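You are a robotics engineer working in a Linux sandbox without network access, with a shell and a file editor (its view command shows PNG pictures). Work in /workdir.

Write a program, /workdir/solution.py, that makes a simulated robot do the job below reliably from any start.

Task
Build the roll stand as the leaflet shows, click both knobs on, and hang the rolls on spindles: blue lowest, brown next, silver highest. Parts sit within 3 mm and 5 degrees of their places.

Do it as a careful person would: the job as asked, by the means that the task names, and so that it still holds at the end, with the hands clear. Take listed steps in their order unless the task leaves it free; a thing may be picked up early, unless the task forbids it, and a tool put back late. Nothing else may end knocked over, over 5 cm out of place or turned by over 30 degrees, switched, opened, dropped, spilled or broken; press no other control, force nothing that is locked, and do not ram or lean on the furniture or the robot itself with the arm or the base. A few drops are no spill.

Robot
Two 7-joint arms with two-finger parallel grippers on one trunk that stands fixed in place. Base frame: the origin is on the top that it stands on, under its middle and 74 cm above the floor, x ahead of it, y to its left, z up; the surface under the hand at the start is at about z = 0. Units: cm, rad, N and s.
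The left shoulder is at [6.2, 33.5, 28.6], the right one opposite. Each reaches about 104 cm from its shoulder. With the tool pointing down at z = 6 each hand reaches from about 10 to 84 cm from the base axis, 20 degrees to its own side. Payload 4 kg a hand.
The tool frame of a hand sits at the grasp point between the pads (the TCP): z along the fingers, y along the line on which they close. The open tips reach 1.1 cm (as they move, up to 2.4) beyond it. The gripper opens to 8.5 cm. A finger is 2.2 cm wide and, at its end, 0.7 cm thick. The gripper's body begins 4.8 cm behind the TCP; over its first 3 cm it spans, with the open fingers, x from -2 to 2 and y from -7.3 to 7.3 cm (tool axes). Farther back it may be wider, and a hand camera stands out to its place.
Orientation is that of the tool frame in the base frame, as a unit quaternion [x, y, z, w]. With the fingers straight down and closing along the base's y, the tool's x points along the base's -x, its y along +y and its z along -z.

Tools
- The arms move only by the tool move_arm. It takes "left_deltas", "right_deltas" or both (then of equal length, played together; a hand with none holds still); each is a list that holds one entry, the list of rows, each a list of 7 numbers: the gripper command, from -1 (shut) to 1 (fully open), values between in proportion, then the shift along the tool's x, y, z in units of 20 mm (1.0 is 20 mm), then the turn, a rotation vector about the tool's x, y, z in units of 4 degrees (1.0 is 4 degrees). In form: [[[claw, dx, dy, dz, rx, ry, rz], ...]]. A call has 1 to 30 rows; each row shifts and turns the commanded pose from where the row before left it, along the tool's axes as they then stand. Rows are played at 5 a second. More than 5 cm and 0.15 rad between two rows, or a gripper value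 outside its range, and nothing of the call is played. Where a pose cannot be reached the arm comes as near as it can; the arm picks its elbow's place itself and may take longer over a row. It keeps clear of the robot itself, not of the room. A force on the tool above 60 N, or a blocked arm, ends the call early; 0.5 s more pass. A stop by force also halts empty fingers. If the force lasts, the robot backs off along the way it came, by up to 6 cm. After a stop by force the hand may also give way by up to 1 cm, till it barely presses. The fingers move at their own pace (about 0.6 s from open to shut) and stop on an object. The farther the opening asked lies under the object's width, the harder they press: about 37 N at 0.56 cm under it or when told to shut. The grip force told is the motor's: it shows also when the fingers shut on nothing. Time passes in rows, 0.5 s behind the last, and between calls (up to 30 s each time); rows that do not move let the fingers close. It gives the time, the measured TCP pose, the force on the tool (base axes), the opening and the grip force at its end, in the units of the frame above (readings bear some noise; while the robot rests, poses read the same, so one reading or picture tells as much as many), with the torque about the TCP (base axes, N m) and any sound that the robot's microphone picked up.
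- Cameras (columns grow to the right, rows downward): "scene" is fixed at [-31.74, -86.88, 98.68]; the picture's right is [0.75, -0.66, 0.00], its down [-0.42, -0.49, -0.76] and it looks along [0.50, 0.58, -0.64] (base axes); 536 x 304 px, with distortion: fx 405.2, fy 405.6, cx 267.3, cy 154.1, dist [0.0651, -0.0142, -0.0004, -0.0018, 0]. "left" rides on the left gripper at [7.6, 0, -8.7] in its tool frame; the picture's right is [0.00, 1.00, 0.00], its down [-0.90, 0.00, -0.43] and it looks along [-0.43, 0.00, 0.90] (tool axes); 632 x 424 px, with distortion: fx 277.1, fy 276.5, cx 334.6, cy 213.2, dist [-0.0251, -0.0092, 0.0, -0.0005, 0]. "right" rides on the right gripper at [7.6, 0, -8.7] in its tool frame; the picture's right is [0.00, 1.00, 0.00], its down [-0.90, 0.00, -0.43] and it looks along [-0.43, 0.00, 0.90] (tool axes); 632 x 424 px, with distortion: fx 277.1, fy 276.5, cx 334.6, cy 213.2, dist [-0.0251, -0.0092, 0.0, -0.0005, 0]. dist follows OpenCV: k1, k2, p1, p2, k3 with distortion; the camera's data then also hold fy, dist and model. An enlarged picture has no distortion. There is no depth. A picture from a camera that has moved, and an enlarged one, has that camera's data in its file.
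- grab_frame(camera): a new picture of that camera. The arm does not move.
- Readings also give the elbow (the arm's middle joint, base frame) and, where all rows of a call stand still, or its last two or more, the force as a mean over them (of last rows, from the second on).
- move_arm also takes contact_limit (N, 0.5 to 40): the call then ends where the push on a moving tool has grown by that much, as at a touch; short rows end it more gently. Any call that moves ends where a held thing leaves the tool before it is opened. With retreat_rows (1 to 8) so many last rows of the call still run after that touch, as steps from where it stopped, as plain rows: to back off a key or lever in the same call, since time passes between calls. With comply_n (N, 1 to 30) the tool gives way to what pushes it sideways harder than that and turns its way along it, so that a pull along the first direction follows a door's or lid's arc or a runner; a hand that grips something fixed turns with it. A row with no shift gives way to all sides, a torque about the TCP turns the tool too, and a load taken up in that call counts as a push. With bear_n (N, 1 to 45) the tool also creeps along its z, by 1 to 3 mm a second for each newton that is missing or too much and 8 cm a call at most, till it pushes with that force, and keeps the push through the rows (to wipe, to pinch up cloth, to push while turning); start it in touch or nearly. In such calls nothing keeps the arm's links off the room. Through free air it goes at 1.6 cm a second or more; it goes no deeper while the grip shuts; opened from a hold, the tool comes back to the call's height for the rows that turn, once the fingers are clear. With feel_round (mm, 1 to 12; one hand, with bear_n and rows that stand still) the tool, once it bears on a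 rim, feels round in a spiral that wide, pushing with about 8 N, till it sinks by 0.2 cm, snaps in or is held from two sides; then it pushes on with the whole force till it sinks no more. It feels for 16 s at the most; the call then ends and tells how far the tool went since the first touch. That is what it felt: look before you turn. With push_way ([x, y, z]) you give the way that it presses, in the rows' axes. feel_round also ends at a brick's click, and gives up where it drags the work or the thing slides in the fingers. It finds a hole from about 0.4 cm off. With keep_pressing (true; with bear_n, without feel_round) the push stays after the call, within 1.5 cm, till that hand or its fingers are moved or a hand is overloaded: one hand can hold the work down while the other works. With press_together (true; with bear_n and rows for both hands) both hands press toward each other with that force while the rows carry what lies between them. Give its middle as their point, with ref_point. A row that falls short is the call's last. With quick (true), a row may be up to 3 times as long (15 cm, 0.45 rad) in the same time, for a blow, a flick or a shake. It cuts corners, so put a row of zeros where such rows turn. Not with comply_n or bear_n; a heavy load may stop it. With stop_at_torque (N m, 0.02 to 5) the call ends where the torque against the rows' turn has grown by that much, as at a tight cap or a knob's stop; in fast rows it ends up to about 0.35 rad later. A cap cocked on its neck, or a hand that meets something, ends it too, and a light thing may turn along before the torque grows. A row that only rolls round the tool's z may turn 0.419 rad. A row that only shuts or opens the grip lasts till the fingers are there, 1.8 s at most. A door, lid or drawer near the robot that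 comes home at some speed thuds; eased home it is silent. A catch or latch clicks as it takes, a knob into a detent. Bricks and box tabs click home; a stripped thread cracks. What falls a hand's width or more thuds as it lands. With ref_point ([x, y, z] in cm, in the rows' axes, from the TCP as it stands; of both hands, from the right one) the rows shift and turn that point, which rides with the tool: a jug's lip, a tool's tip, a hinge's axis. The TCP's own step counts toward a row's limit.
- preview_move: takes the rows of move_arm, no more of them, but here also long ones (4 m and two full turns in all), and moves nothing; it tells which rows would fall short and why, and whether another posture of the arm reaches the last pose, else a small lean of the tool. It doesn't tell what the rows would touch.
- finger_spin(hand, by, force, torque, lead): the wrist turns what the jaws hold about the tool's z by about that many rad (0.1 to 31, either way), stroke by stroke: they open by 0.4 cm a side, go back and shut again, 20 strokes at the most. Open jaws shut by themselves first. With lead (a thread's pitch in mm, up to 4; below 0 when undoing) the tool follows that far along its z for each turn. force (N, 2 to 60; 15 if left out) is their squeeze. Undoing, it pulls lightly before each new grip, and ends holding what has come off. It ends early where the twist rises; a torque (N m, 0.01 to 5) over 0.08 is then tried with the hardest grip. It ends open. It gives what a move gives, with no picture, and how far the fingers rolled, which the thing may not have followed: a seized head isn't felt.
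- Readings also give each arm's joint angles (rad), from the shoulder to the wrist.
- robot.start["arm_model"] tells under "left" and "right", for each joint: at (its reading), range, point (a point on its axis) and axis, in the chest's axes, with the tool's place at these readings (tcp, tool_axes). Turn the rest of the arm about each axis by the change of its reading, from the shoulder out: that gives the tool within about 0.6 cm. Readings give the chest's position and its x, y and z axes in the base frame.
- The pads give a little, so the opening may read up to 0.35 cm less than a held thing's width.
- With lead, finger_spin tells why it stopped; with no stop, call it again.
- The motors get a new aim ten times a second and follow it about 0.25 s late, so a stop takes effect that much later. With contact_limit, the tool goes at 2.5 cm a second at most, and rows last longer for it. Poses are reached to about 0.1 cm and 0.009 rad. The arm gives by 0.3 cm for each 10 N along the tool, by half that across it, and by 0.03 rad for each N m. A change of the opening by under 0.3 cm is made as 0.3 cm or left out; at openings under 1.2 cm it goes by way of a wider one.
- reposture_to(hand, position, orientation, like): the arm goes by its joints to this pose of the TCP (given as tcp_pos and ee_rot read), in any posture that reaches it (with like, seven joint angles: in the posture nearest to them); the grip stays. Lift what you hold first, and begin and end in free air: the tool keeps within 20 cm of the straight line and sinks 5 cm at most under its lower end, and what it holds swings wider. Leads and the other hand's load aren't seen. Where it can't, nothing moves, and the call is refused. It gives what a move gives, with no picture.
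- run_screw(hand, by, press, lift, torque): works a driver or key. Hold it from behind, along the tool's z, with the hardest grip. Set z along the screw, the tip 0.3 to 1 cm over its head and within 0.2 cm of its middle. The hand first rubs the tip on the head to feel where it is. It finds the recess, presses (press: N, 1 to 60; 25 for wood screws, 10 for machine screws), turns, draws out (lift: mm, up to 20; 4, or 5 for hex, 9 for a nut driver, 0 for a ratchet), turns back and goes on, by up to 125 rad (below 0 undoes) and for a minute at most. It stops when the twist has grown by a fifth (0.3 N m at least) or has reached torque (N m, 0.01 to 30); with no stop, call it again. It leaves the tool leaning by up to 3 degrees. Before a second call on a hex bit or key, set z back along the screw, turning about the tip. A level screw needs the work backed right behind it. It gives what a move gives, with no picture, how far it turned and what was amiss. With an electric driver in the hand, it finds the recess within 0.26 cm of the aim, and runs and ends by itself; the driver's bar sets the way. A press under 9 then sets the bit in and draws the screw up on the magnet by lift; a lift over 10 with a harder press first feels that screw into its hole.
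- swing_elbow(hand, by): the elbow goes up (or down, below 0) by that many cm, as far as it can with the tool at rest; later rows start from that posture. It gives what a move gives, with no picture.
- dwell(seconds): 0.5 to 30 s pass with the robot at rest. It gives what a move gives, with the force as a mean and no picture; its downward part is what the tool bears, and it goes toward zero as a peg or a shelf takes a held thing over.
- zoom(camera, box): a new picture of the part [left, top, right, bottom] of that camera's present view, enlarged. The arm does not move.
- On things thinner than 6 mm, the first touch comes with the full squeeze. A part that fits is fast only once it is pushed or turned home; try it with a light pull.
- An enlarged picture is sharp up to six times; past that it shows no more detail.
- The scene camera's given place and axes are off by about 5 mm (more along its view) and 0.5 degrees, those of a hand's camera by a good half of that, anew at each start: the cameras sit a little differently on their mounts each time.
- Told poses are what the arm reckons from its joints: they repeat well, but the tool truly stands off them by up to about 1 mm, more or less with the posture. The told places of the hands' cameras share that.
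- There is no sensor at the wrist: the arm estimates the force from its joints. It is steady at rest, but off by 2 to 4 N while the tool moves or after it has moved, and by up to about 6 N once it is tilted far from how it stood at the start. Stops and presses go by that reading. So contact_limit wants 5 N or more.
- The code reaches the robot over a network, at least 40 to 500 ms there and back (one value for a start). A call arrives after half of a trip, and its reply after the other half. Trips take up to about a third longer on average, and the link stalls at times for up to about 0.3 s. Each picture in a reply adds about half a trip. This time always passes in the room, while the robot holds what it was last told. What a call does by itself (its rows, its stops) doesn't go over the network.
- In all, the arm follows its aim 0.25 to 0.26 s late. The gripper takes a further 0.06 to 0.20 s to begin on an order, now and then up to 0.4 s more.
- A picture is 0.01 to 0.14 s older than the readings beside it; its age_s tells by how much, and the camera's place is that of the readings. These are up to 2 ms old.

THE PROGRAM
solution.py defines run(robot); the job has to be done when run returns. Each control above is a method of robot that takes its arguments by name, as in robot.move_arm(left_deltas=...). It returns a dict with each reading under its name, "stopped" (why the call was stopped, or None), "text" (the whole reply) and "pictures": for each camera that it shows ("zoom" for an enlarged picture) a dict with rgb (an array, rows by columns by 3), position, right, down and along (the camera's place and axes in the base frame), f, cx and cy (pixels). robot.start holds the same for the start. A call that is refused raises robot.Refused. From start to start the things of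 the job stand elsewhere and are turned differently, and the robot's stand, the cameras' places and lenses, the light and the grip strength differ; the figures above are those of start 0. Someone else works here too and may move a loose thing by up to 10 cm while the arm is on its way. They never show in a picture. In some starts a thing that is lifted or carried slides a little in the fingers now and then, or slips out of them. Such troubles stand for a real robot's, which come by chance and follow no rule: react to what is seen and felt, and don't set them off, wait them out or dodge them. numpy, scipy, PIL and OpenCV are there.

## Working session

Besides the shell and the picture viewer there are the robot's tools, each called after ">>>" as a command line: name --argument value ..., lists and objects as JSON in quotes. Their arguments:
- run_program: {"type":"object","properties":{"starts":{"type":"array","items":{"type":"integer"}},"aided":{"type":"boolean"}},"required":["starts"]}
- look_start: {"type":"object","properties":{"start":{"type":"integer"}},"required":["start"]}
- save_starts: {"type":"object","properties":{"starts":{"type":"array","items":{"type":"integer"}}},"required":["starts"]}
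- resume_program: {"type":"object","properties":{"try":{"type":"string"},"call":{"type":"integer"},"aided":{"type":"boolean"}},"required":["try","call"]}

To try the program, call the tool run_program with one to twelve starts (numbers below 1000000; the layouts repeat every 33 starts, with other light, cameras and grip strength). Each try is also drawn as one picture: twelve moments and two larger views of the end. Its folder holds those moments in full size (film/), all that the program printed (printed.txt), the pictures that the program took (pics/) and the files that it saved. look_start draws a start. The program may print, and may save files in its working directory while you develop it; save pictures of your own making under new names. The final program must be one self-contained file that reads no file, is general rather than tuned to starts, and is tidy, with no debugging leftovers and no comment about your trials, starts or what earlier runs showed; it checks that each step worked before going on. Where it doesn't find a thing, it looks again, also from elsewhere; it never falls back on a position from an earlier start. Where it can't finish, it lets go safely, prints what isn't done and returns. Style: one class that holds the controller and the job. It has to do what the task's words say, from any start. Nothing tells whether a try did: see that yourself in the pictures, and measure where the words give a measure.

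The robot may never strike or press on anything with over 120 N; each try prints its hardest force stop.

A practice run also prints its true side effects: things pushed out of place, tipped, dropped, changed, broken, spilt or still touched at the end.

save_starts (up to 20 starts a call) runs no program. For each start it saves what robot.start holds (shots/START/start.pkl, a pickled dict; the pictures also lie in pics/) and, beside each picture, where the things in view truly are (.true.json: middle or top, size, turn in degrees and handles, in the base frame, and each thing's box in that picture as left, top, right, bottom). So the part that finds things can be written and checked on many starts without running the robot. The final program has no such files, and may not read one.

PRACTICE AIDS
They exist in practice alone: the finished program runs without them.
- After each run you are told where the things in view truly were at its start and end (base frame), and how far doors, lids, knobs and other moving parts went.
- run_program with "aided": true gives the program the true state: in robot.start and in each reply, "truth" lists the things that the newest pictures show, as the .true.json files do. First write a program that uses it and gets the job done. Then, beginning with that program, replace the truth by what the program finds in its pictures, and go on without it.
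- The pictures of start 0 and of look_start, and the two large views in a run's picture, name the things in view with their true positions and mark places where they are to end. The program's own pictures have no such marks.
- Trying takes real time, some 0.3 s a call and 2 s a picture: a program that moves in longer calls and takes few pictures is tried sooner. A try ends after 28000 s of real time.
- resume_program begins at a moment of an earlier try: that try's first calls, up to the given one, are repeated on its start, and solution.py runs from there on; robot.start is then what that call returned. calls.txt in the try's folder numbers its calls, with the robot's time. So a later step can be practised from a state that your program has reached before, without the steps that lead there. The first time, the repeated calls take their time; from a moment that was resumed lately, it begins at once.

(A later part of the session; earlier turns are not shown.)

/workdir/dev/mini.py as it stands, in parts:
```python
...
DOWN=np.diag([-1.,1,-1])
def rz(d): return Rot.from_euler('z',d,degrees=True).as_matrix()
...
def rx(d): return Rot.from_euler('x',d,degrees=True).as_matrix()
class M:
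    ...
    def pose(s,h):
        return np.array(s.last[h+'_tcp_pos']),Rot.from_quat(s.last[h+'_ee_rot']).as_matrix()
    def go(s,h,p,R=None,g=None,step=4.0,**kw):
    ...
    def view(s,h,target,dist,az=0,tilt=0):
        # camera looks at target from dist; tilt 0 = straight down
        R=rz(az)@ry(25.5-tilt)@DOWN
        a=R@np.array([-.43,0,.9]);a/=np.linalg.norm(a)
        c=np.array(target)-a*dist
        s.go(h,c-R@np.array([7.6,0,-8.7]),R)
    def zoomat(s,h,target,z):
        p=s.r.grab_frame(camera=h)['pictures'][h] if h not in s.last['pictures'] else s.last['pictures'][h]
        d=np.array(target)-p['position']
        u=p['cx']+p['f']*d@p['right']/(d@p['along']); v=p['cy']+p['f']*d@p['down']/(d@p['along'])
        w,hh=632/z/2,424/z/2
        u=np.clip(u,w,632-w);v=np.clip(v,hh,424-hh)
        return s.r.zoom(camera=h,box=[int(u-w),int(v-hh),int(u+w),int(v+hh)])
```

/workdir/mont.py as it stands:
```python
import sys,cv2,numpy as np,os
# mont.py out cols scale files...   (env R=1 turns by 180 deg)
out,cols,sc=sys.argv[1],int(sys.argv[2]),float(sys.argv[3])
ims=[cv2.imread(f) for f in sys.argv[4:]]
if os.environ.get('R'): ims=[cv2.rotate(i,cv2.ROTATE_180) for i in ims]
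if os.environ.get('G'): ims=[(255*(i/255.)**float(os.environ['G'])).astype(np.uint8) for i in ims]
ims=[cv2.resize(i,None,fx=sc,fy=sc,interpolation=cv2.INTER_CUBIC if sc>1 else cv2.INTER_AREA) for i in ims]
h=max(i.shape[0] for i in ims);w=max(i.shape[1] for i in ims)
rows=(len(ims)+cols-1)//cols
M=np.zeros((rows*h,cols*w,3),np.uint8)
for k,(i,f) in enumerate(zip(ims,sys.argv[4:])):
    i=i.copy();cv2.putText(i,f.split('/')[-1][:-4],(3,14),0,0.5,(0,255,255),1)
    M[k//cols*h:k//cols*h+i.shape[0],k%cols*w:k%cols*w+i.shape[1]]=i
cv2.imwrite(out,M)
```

View /workdir/pics/m.png

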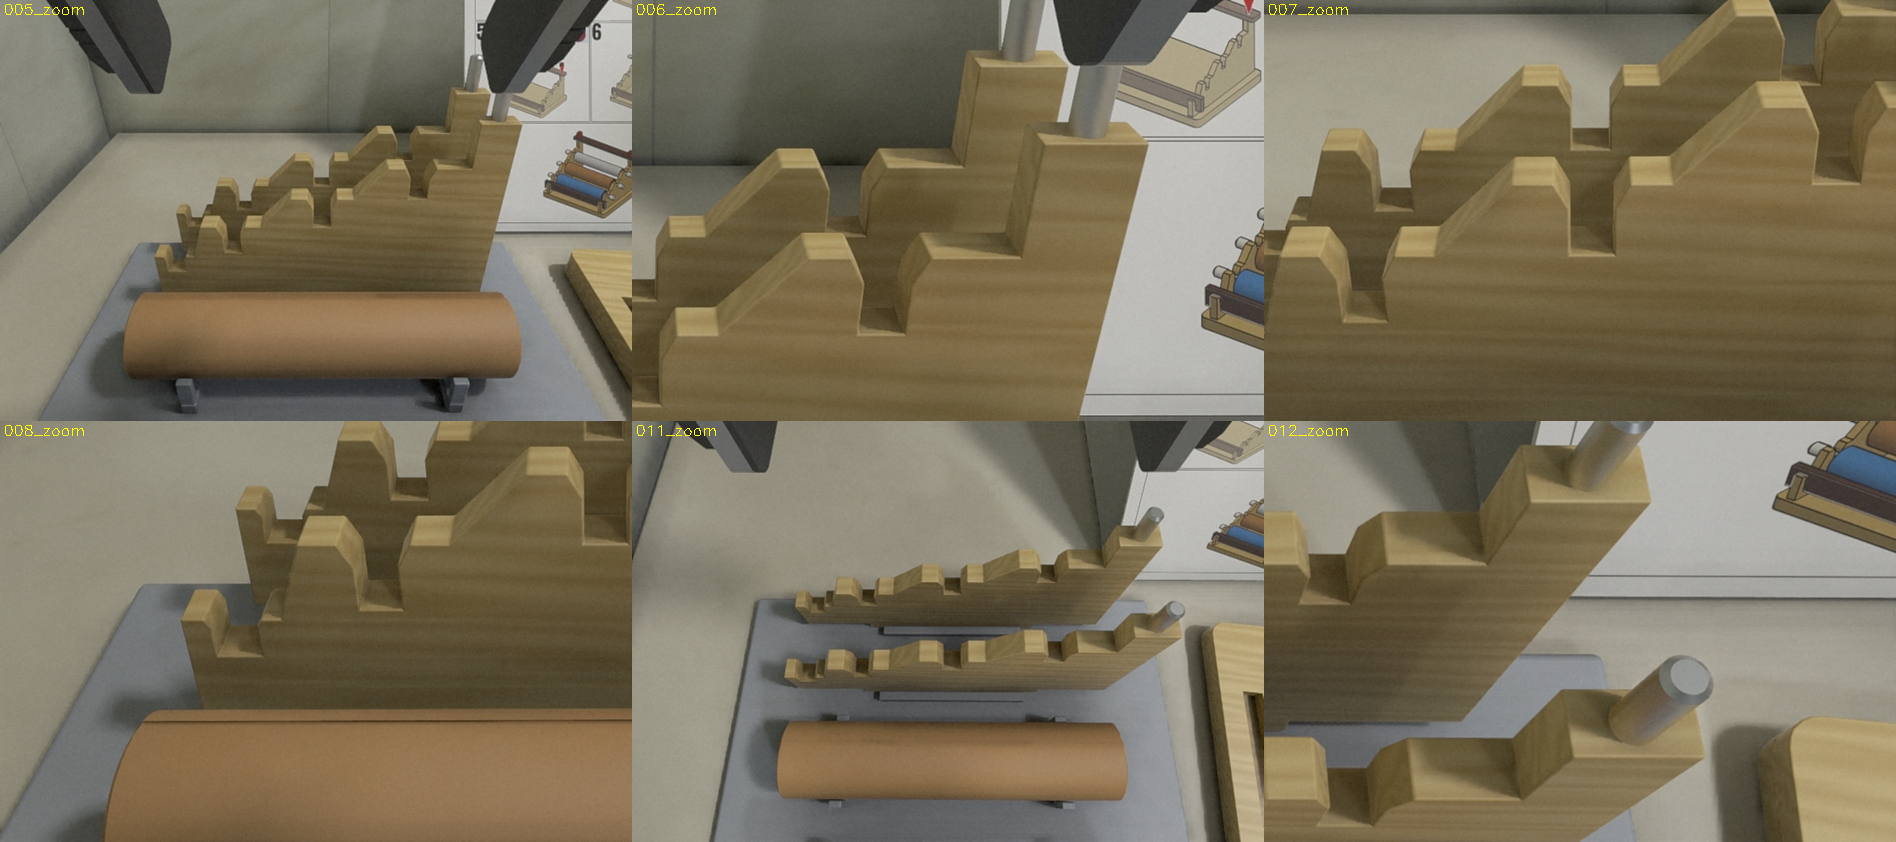

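View /workdir/pics/m2.png

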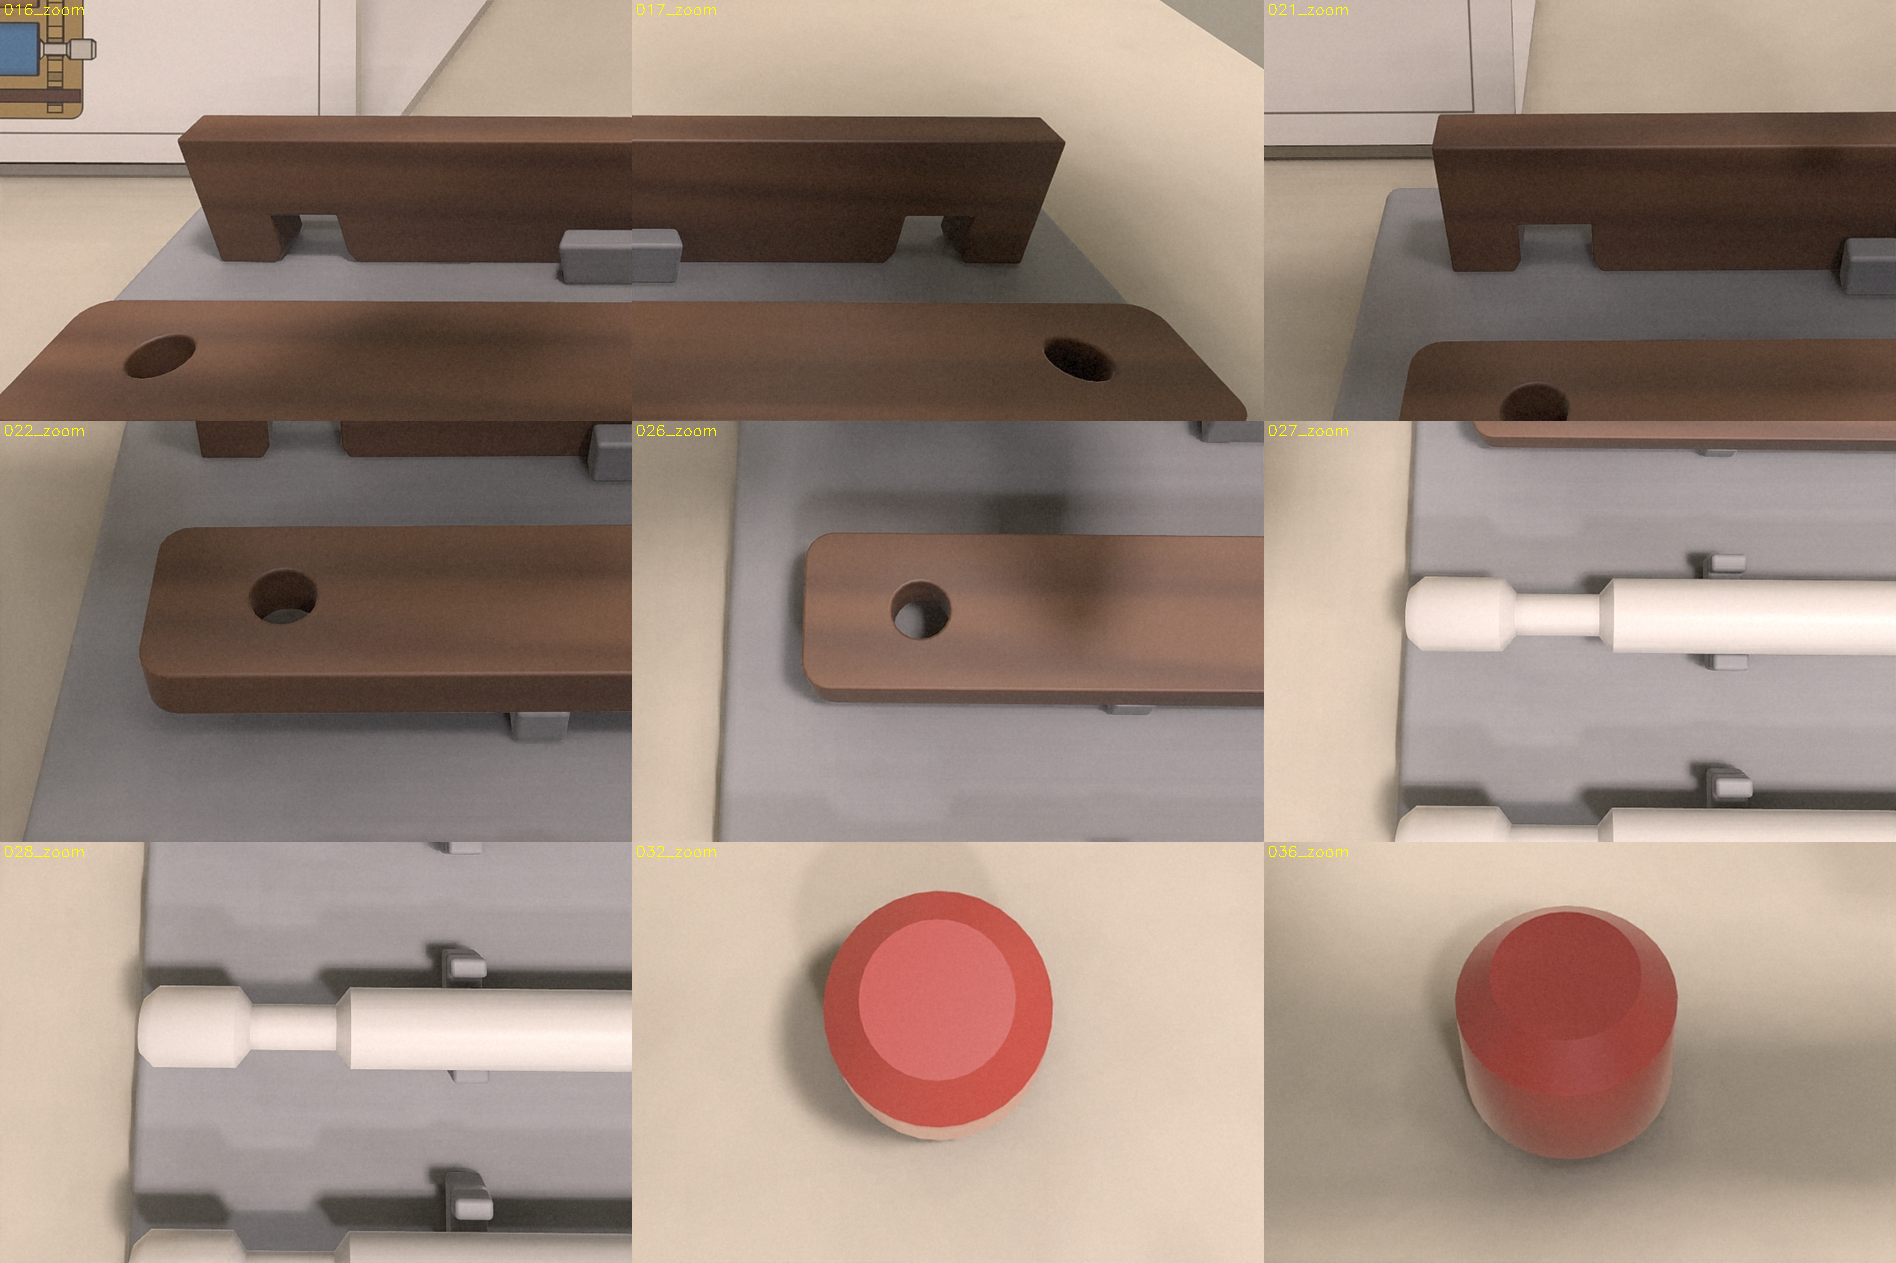

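```bash
cd /workdir; cat > dev/ortho.py <<'E'
import json,cv2,numpy as np
def load(f):
    j=json.load(open(f[:-4]+'.json')); j={k:(np.array(v) if isinstance(v,list) else v) for k,v in j.items()}
    j['rgb']=cv2.imread(f)[...,::-1]; return j
def proj(p,X):
    d=X-p['position']; z=d@p['along']; x=d@p['right']/z; y=d@p['down']/z
    if 'dist' in p:
        k1,k2,p1,p2,k3=p['dist']; r2=x*x+y*y; k=1+k1*r2+k2*r2*r2
        x,y=x*k+2*p1*x*y+p2*(r2+2*x*x),y*k+p1*(r2+2*y*y)+2*p2*x*y
    return p['cx']+p['f']*x,p['cy']+p.get('fy',p['f'])*y
def ortho(ps,o,a,b,ra,rb,res=70,gamma=.75,grid=True):
    A,B=np.meshgrid(np.arange(ra[0],ra[1],1/res),np.arange(rb[1],rb[0],-1/res))
    X=np.array(o)+A[...,None]*np.array(a)+B[...,None]*np.array(b)
    out=np.zeros(A.shape+(3,),np.uint8)
    for p in ps:
        u,v=proj(p,X); h,w=p['rgb'].shape[:2]
        im=cv2.remap(np.ascontiguousarray(p['rgb']),u.astype('f4'),v.astype('f4'),cv2.INTER_CUBIC)
        ok=(u>2)&(v>2)&(u<w-3)&(v<h-3); out[ok]=im[ok]
    out=(255*(out/255.)**gamma).astype(np.uint8)[...,::-1].copy()
    if grid:
        g=out.copy()
        for k in range(int(np.ceil(ra[0])),int(ra[1])+1):
            x=int(round((k-ra[0])*res)); cv2.line(g,(x,0),(x,9999),(255,0,0),1); cv2.putText(out,str(k),(x+2,12),0,.45,(0,0,255),1)
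        for k in range(int(np.ceil(rb[0])),int(rb[1])+1):
            y=int(round((rb[1]-k)*res)); cv2.line(g,(0,y),(9999,y),(255,0,0),1); cv2.putText(out,str(k),(2,y-2),0,.45,(0,0,255),1)
        out=cv2.addWeighted(out,.75,g,.25,0)
    return out
E
cat dev/mini.py > solution.py; cat >> solution.py <<'E'
def run(robot):
    m=M(robot)
    def shot(h,t,zs):
        t0=time.time()
        p=robot.grab_frame(camera=h)['pictures'][h]
        print('pic',time.time()-t0)
        for tt,z in zs:
            d=np.array(tt)-p['position']
            u=p['cx']+p['f']*d@p['right']/(d@p['along']); v=p['cy']+p['f']*d@p['down']/(d@p['along'])
            w,hh=632/z/2,424/z/2
            u=np.clip(u,w,632-w);v=np.clip(v,hh,424-hh)
            t0=time.time()
            robot.zoom(camera=h,box=[int(u-w),int(v-hh),int(u+w),int(v+hh)])
            print('zoom',time.time()-t0)
    R=rz(-90)@DOWN
    m.go('left',[44.5,43.3,25],R,g=-0.3)
    shot('left',0,[])
    m.go('left',[44.5,43.3,8.6],R,contact_limit=10)
    shot('left',0,[])
    m.go('left',[44.5,43.3,8.6],R,g=-1)
    print(m.last['text'])
    m.go('left',[44.5,43.3,25],R)
    shot('left',0,[])
    m.go('left',[35,20,25],R)
    m.go('left',[35,12,25],DOWN)
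    shot('left',0,[])
    m.go('right',[33,-18,25],DOWN)
    m.go('right',[33,-6,22],rx(64.5)@rz(90)@DOWN)
    print(m.last['text'])
    shot('right',0,[([33.3,11.4,25],1.7),([27,11.4,20],3.5),([39,11.4,20],3.5),([41,11.4,29],3.5),([35,11.4,25],3.5)])
    robot.grab_frame(camera='scene')
E
```

```text
(no output)
```

>>> run_program --starts '[5]'

```text
start 5: the program ran to its end; ended at 29 s after 19 calls; force stops 0; side effects: wraps end is still touched; picture: runs/007_start5/film.png
truly, at the start (base frame, cm): roll stand base middle [36.6, 13.7, 1.0], turned -96.0 degrees; stepped end panel middle [44.5, 45.0, 8.9], turned -90.0 degrees; stepped end panel middle [49.2, 45.0, 8.9], turned -90.0 degrees; roll spindle middle [28.7, -22.0, 2.6], turned -90.0 degrees; small freezer bag roll middle [32.0, 45.0, 3.8], turned -90.0 degrees; roll spindle middle [33.5, -22.0, 2.6], turned -90.0 degrees; small parchment roll middle [39.3, 45.0, 3.9], turned -90.0 degrees; roll spindle middle [38.3, -22.0, 2.6], turned -90.0 degrees; small foil roll middle [16.8, 50.5, 1.7], turned -89.0 degrees; notched rail middle [48.8, -22.0, 2.5], turned -90.0 degrees; tie bar middle [43.6, -22.0, 2.3], turned -90.0 degrees; stud knob middle [15.1, -19.8, 1.1], turned -119.0 degrees; stud knob middle [15.5, -6.9, 1.1], turned 91.0 degrees; grey draining board middle [36.0, -22.0, 1.2], turned -90.0 degrees; grey draining board middle [36.0, 45.0, 1.8], turned -90.0 degrees; roll stand leaflet middle [62.5, 11.5, 13.3], turned -90.0 degrees
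truly, at the end (base frame, cm): roll stand base middle [36.6, 13.7, 1.0], turned -96.0 degrees; stepped end panel middle [33.3, 12.0, 25.1], turned 0.0 degrees; stepped end panel middle [49.2, 44.8, 8.9], turned -90.0 degrees; roll spindle middle [28.7, -22.0, 2.6], turned -90.0 degrees; small freezer bag roll middle [32.0, 45.0, 3.8], turned -90.0 degrees; roll spindle middle [33.5, -22.0, 2.6], turned -90.0 degrees; small parchment roll middle [39.3, 45.0, 3.9], turned -90.0 degrees; roll spindle middle [38.3, -22.0, 2.6], turned -90.0 degrees; small foil roll middle [16.8, 50.5, 1.7], turned -89.0 degrees; notched rail middle [48.8, -22.0, 2.5], turned -90.0 degrees; tie bar middle [43.6, -22.0, 2.3], turned -90.0 degrees; stud knob middle [15.1, -19.8, 1.1], turned -119.0 degrees; stud knob middle [15.5, -6.9, 1.1], turned 91.0 degrees; grey draining board middle [36.0, -22.0, 1.2], turned -90.0 degrees; roll stand leaflet middle [62.5, 11.5, 13.3], turned -90.0 degrees; grey draining board middle [36.0, 45.0, 1.8], turned -90.0 degrees
ne [] t 3.2 3.4 F [-3.2, -2.2, 1.4] w 3.01
pic 1.4682471752166748
go left [44.5 43.3  8.6] err [-0.05  0.04  0.09] 0.61 None [] t 10.6 7.1 F [-2.4, -1.2, 2.9] w 3.01
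pic 1.6233091354370117
go left [44.5 43.3  8.6] err [ 0.04 -0.03  0.05] 0.3 None [] t 12.0 2.9 F [-2.5, 0.3, 4.6] w 1.19
t: 12.0
left_tcp_pos: [44.54, 43.27, 8.65]
left_ee_rot: [0.708, 0.706, -0.002, 0.001]
left_force: [-2.5, 0.3, 4.6]
left_ft_torque: [0.12, -0.34, -0.03]
left_grip_width: 1.19
left_grasp_force: 32.2
left_joint angles: [-0.536, 0.569, -0.379, 1.965, 0.323, 0.668, -1.613]
left_elbow: [24.99, 44.89, 64.21]
right_tcp_pos: [43.71, -14.37, 30.16]
right_ee_rot: [0.0, 1.0, 0.001, 0.001]
right_force: [0.1, -0.1, 0.1]
right_ft_torque: [0.0, -0.02, -0.08]
right_grip_width: 8.5
right_grasp_force: 0.0
right_joint angles: [-0.012, 0.351, -0.66, 1.529, 0.218, 1.335, 2.475]
right_elbow: [20.11, -33.91, 68.19]
left joints allow a turn about the tool's z of: [5.585, -2.793]
chest position: [0.0, -0.02, 28.56]
chest axes: [[1.0, 0.0, 0.0001], [0.0, 1.0, 0.0001], [-0.0001, -0.0001, 1.0]]
go left [44.5 43.3 25. ] err [ 0.02 -0.11 -0.08] 0.3 None [] t 13.8 4.5 F [-1.5, -1.1, -0.1] w 1.19
pic 1.2196803092956543
go left [35. 20. 25.] err [ 0.04  0.01 -0.09] 0.2 None [] t 16.2 5.4 F [-0.2, -0.1, -2.0] w 1.19
go left [35. 12. 25.] err [ 0.02 -0.05 -0.02] 0.4 None [] t 20.4 10.3 F [-2.3, -1.0, -0.6] w 1.19
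pic 1.2639901638031006
go right [ 33. -18.  25.] err [-0.06 -0.02 -0.07] 0.23 None [] t 22.0 3.0 F [-1.1, -0.1, 0.5] w 8.5
go right [33. -6. 22.] err [ 0.1  -0.02  0.04] 0.33 None [] t 28.1 12.1 F [-2.6, 1.6, 1.3] w 8.5
t: 28.1
left_tcp_pos: [35.01, 11.98, 24.97]
left_ee_rot: [-0.001, 1.0, 0.002, 0.002]
left_force: [-3.0, -0.8, -1.1]
left_ft_torque: [0.18, -0.36, -0.01]
left_grip_width: 1.19
left_grasp_force: 31.7
left_joint angles: [1.686, 0.565, 1.607, 1.88, -0.581, 1.326, -3.061]
left_elbow: [4.5, 9.9, 63.81]
right_tcp_pos: [33.1, -6.02, 22.04]
right_ee_rot: [-0.598, 0.598, 0.379, 0.375]
right_force: [-2.6, 1.6, 1.3]
right_ft_torque: [-0.48, -0.15, -0.47]
right_grip_width: 8.5
right_grasp_force: 0.1
right_joint angles: [-0.77, 1.7, -1.96, 2.386, 1.436, 0.805, 3.07]
right_elbow: [34.97, -63.1, 23.81]
right joints allow a turn about the tool's z of: [6.283, 0.0]
chest position: [0.0, -0.02, 28.56]
chest axes: [[1.0, 0.0, 0.0], [0.0, 1.0, 0.0], [0.0, 0.0, 1.0]]
pic 2.366952896118164
zoom 1.0575859546661377
zoom 0.8992834091186523
zoom 0.9468157291412354
zoom 0.9793851375579834
zoom 1.0391764640808105
```

```bash
cd /workdir; ls runs/007_start5/pics/*.png | tr '\n' ' '; R=1 G=0.8 python3 mont.py pics/m.png 3 1 $(ls runs/007_start5/pics/*.png | tail -n +4 | head -6)
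```

```text
runs/007_start5/pics/000_left.png runs/007_start5/pics/000_right.png runs/007_start5/pics/000_scene.png runs/007_start5/pics/002_left.png runs/007_start5/pics/005_left.png runs/007_start5/pics/008_left.png runs/007_start5/pics/012_left.png runs/007_start5/pics/017_right.png runs/007_start5/pics/018_zoom.png runs/007_start5/pics/019_zoom.png runs/007_start5/pics/020_zoom.png runs/007_start5/pics/021_zoom.png runs/007_start5/pics/022_zoom.png runs/007_start5/pics/023_scene.png 
```

View /workdir/pics/m.png

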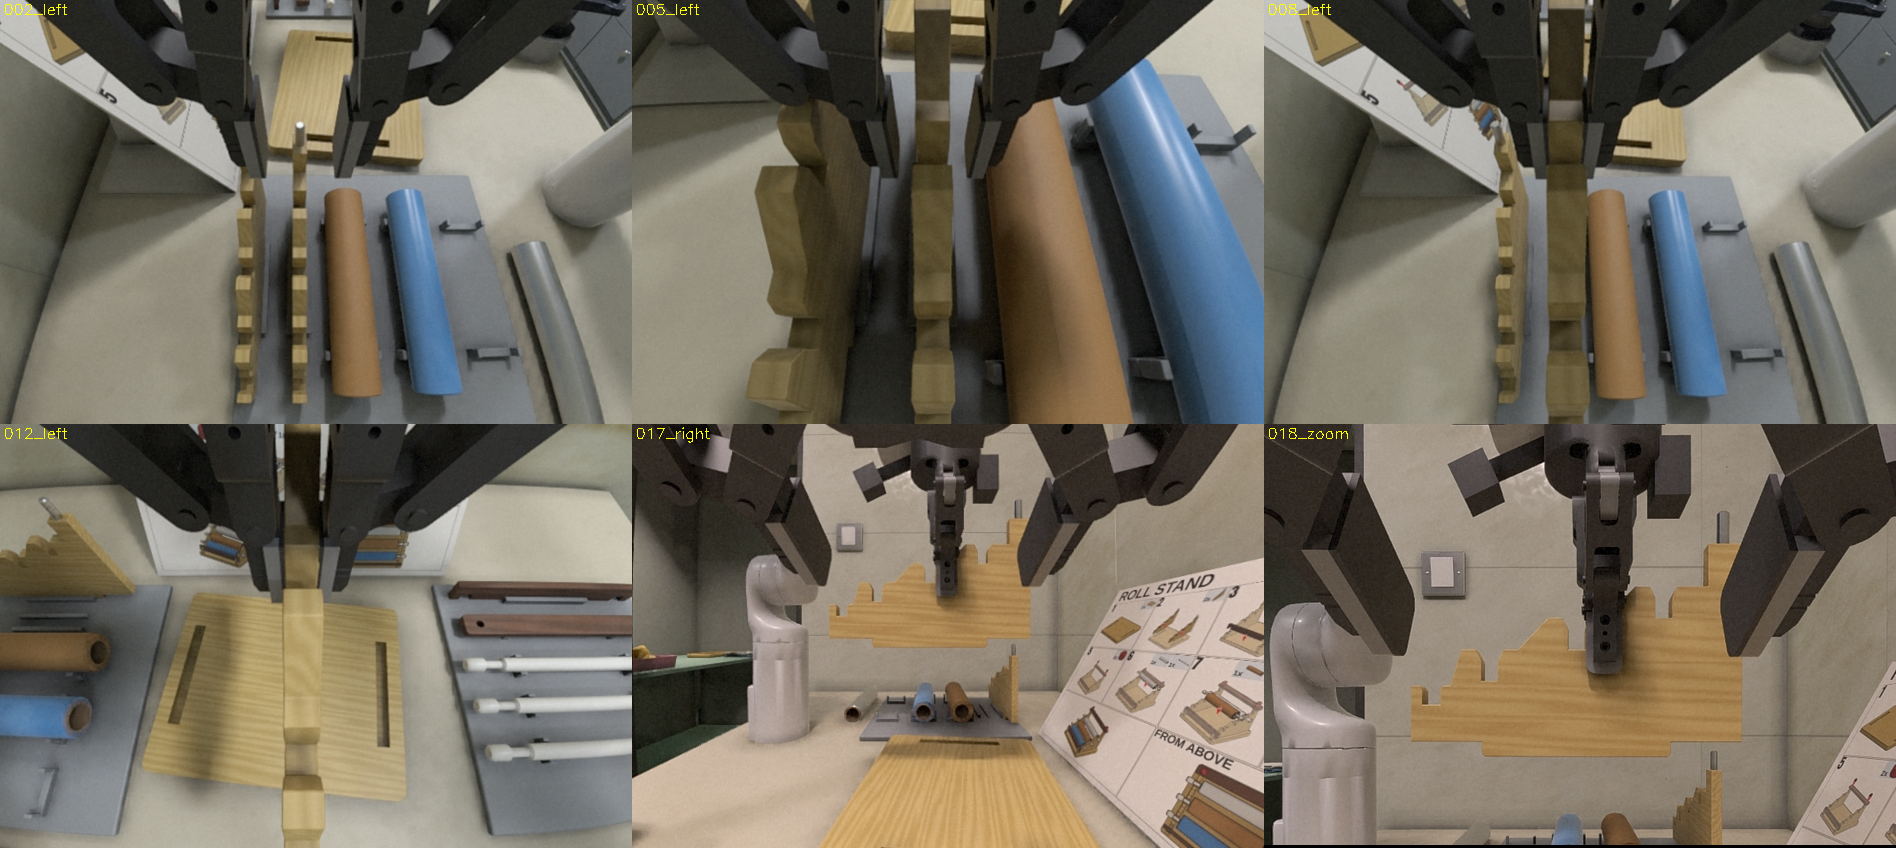

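```bash
cd /workdir; python3 - <<'E'
import sys; sys.path.insert(0,'dev')
from ortho import *
d='runs/007_start5/pics/'
ps=[load(d+f) for f in ['017_right.png','018_zoom.png','022_zoom.png','019_zoom.png','020_zoom.png','021_zoom.png']]
im=ortho(ps,[33.3,11.39,17.3],[1,0,0],[0,0,1],(-11.5,11.5),(-1,16.5),res=75)
cv2.imwrite('pics/m.png',im)
im=ortho(ps[:2],[35.01,11.98,24.97],[1,0,0],[0,0,1],(-12,12),(-3,22),res=35)
im2=ortho([load('runs/006_start5/pics/022_zoom.png')],[43.6,-22,2.8],[0,1,0],[-1,0,0],(7,14.5),(-2,2),res=110)
im3=ortho([load('runs/006_start5/pics/021_zoom.png')],[48.3,-22,1],[0,1,0],[0,0,1],(7,14.5),(-.5,3.5),res=110)
im4=ortho([load('runs/006_start5/pics/027_zoom.png')],[38.3,-22,2.6],[0,1,0],[-1,0,0],(7.5,15),(-1.5,1.5),res=110)
im5=np.vstack([im2,im3,im4])
M=np.zeros((im5.shape[0],im.shape[1]+im5.shape[1],3),np.uint8);M[:im.shape[0],:im.shape[1]]=im;M[:,im.shape[1]:]=im5
cv2.imwrite('pics/m2.png',M)
E
```

```text
(no output)
```

View /workdir/pics/m.png

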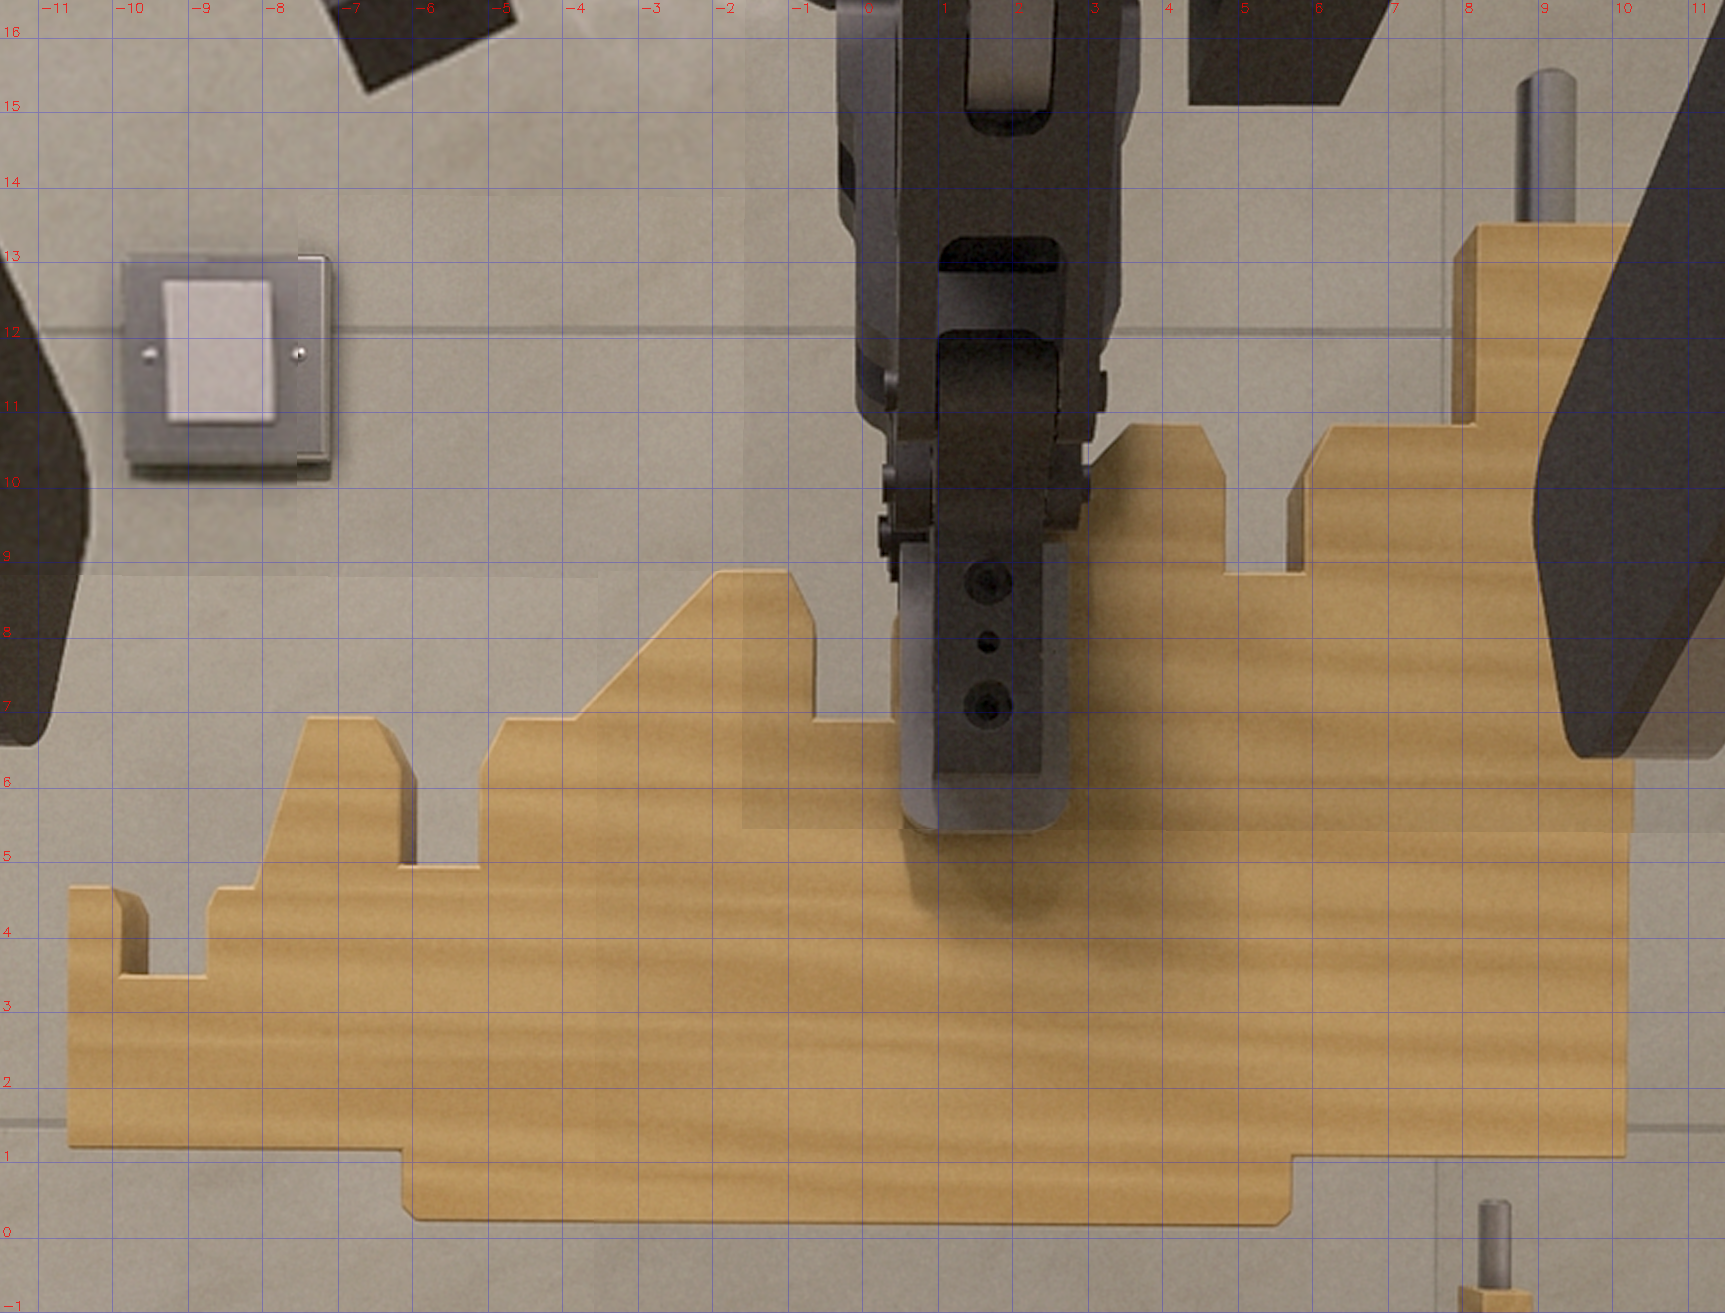

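View /workdir/pics/m2.png

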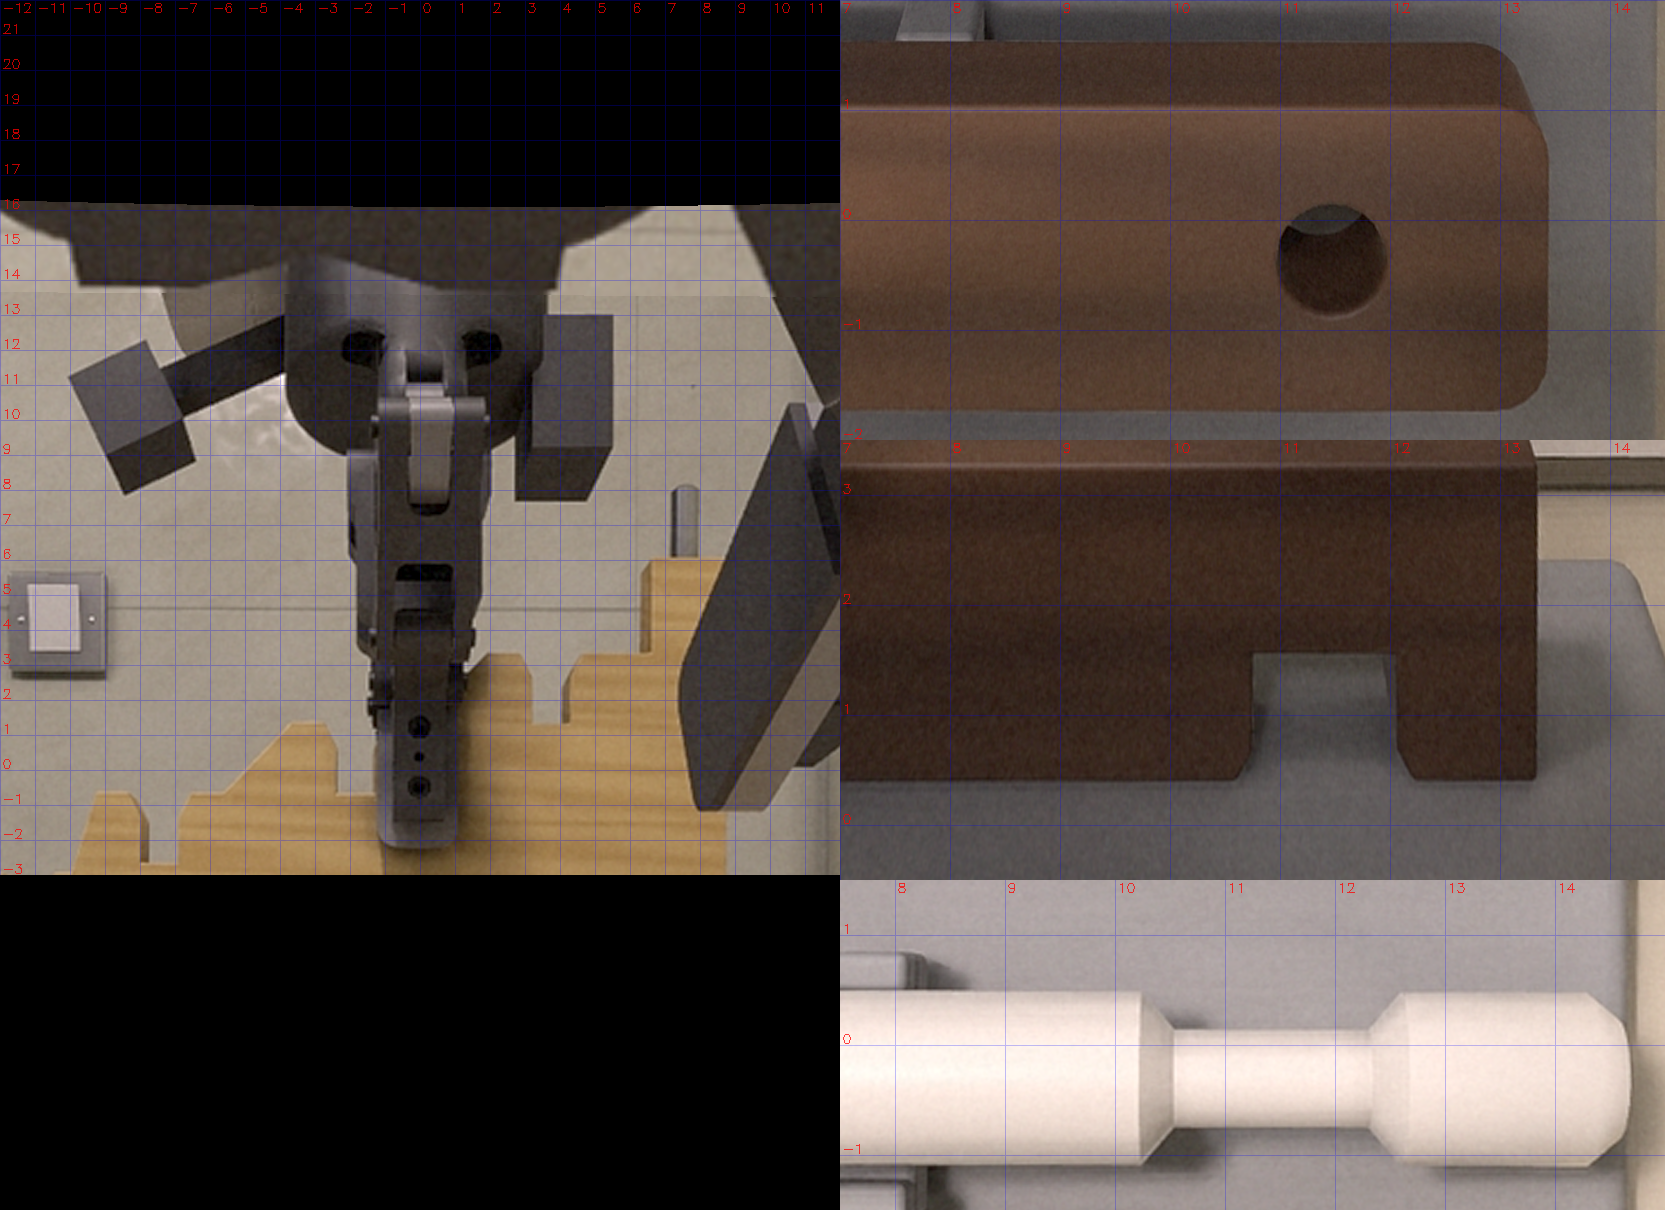

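```bash
cd /workdir; python3 - <<'E'
import pickle,numpy as np
from scipy.spatial.transform import Rotation as Rot
for s in [0,1,2,3,4,5,6]:
    d=pickle.load(open(f'shots/{s}/start.pkl','rb'))
    for h in ['left','right']:
        p=d['pictures'][h];R=Rot.from_quat(d[h+'_ee_rot']).as_matrix()
        print(s,h,np.round(R.T@(p['position']-d[h+'_tcp_pos']),2),np.round(R.T@p['along'],4),np.round(R.T@p['right'],4),p['f'],p['cx'],p['cy'],p['dist'])
    p=d['pictures']['scene'];print(p['f'],p['cx'],p['cy'])
E
cat dev/mini.py > solution.py; cat >> solution.py <<'E'
LOG=[]
class Rec:
    def __init__(s,r): s._r=r; s.start=r.start
    def __getattr__(s,n):
        def f(**k):
            o=getattr(s._r,n)(**k)
            LOG.append((n,k,{a:b for a,b in o.items() if a!='pictures'}))
            pickle.dump(LOG,open('log.pkl','wb'))
            return o
        return f
def run(robot):
    LOG.append(('start',{},{a:b for a,b in robot.start.items() if a!='pictures'}))
    robot=Rec(robot)
    m=M(robot)
    def shot(h,t,zs):
        p=robot.grab_frame(camera=h)['pictures'][h]
        for tt,z in zs:
            d=np.array(tt)-p['position']
            u=p['cx']+p['f']*d@p['right']/(d@p['along']); v=p['cy']+p['f']*d@p['down']/(d@p['along'])
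            w,hh=632/z/2,424/z/2
            u=np.clip(u,w,632-w);v=np.clip(v,hh,424-hh)
            robot.zoom(camera=h,box=[int(u-w),int(v-hh),int(u+w),int(v+hh)])
    def rest(h,n=2):
        p0,R0=m.pose(h)
        m.last=robot.move_arm(**{h+'_deltas':[[[m.g[h]]+[0]*6]*n]})
        p1,R1=m.pose(h)
        print('   rest moved',np.round(p1-p0,2),np.round(Rot.from_matrix(R1@R0.T).as_rotvec(degrees=True),2))
    m.go('left',[35,55,35],DOWN)
    m.go('right',[25,0,25],DOWN)
    m.go('right',[19,1,8],DOWN); rest('right')
    shot('right',0,[([17,1,2],6)])
    m.go('right',[23.5,1,8],DOWN); rest('right')
    shot('right',0,[([17,1,2],6)])
    m.go('right',[25,0,25],DOWN)
    B=np.array([36,22,2.])
    for az,tilt,dist in [(0,10,30),(80,10,30),(40,30,34),(-60,10,30)]:
        m.view('right',B,dist,az=az,tilt=tilt); rest('right'); shot('right',0,[])
    m.view('right',B+[0,-11.4,0],18,az=0,tilt=0); rest('right'); shot('right',0,[(B+[-5,-11.4,0],4),(B+[5,-11.4,0],4)])
    # fine positioning
    p,R=m.pose('right')
    for k in range(3):
        m.go('right',p+[0.1,0.1,0],rz(0.4)@R)
    rest('right')
    m.go('right',[35,-12,28],DOWN)
    m.go('left',[35,22,22],rz(-90)@DOWN)
    m.go('right',[35,-2,22],rx(64.5)@rz(90)@DOWN)
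    for g in [1,0.3,-0.3,-0.7]:
        m.g['left']=g; rest('left',4)
        print(m.last['left_grip_width'])
        shot('right',0,[([35,22,27],2.2)])
    m.go('right',[35,-12,28],DOWN)
    t=time.time()
    m.last=robot.reposture_to(hand='right',position=[30,-55,30],orientation=list(Rot.from_matrix(rz(-90)@DOWN).as_quat()))
    print(time.time()-t,m.last['text'])
E
```

```text
0 left [ 7.66  0.14 -8.64] [-0.4286 -0.0011  0.9035] [1.0e-04 1.0e+00 1.3e-03] 277.1 334.6 213.2 [-0.0251 -0.0092  0.     -0.0005  0.    ]
0 right [ 7.67  0.01 -8.66] [-4.284e-01  5.000e-04  9.037e-01] [ 0.001  1.    -0.   ] 277.1 334.6 213.2 [-0.0251 -0.0092  0.     -0.0005  0.    ]
405.2 267.3 154.1
1 left [ 7.65  0.13 -8.64] [-4.309e-01 -1.000e-04  9.024e-01] [-2.e-04  1.e+00  0.e+00] 277.1 334.6 213.2 [-0.0251 -0.0092  0.     -0.0005  0.    ]
1 right [ 7.69  0.03 -8.66] [-4.292e-01  7.000e-04  9.033e-01] [ 1.3e-03  1.0e+00 -1.0e-04] 277.1 334.6 213.2 [-0.0251 -0.0092  0.     -0.0005  0.    ]
405.2 267.3 154.1
2 left [ 7.64  0.11 -8.62] [-4.292e-01 -6.000e-04  9.032e-01] [0.0019 1.     0.0016] 277.1 334.6 213.2 [-0.0251 -0.0092  0.     -0.0005  0.    ]
2 right [ 7.7   0.05 -8.67] [-4.289e-01 -3.000e-04  9.034e-01] [0.0015 1.     0.001 ] 277.1 334.6 213.2 [-0.0251 -0.0092  0.     -0.0005  0.    ]
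405.2 267.3 154.1
3 left [ 7.58  0.15 -8.65] [-4.294e-01  3.000e-04  9.032e-01] [-6.e-04  1.e+00 -5.e-04] 277.1 334.6 213.2 [-0.0251 -0.0092  0.     -0.0005  0.    ]
3 right [ 7.69  0.11 -8.68] [-4.310e-01 -1.000e-04  9.023e-01] [-8.e-04  1.e+00 -2.e-04] 277.1 334.6 213.2 [-0.0251 -0.0092  0.     -0.0005  0.    ]
405.2 267.3 154.1
4 left [ 7.74 -0.04 -8.67] [-0.4281  0.0017  0.9037] [ 1.0e-04  1.0e+00 -1.7e-03] 277.1 334.6 213.2 [-0.0251 -0.0092  0.     -0.0005  0.    ]
4 right [ 7.68 -0.08 -8.68] [-0.4288  0.0015  0.9034] [-2.0e-04  1.0e+00 -1.7e-03] 277.1 334.6 213.2 [-0.0251 -0.0092  0.     -0.0005  0.    ]
388.2 267.3 154.1
5 left [ 7.65 -0.18 -8.67] [-4.304e-01 -8.000e-04  9.026e-01] [7.0e-04 1.0e+00 1.3e-03] 277.1 334.6 213.2 [-0.0251 -0.0092  0.     -0.0005  0.    ]
5 right [ 7.58 -0.08 -8.67] [-0.4297 -0.0027  0.903 ] [0.001  1.     0.0035] 277.1 334.6 213.2 [-0.0251 -0.0092  0.     -0.0005  0.    ]
294.9 267.3 154.1
6 left [ 7.76 -0.04 -8.62] [-4.312e-01  2.000e-04  9.023e-01] [-8.e-04  1.e+00 -7.e-04] 277.1 334.6 213.2 [-0.0251 -0.0092  0.     -0.0005  0.    ]
6 right [ 7.69 -0.09 -8.66] [-4.308e-01 -3.000e-04  9.024e-01] [-1.e-03  1.e+00 -1.e-04] 277.1 334.6 213.2 [-0.0251 -0.0092  0.     -0.0005  0.    ]
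303.0 267.3 154.1
```

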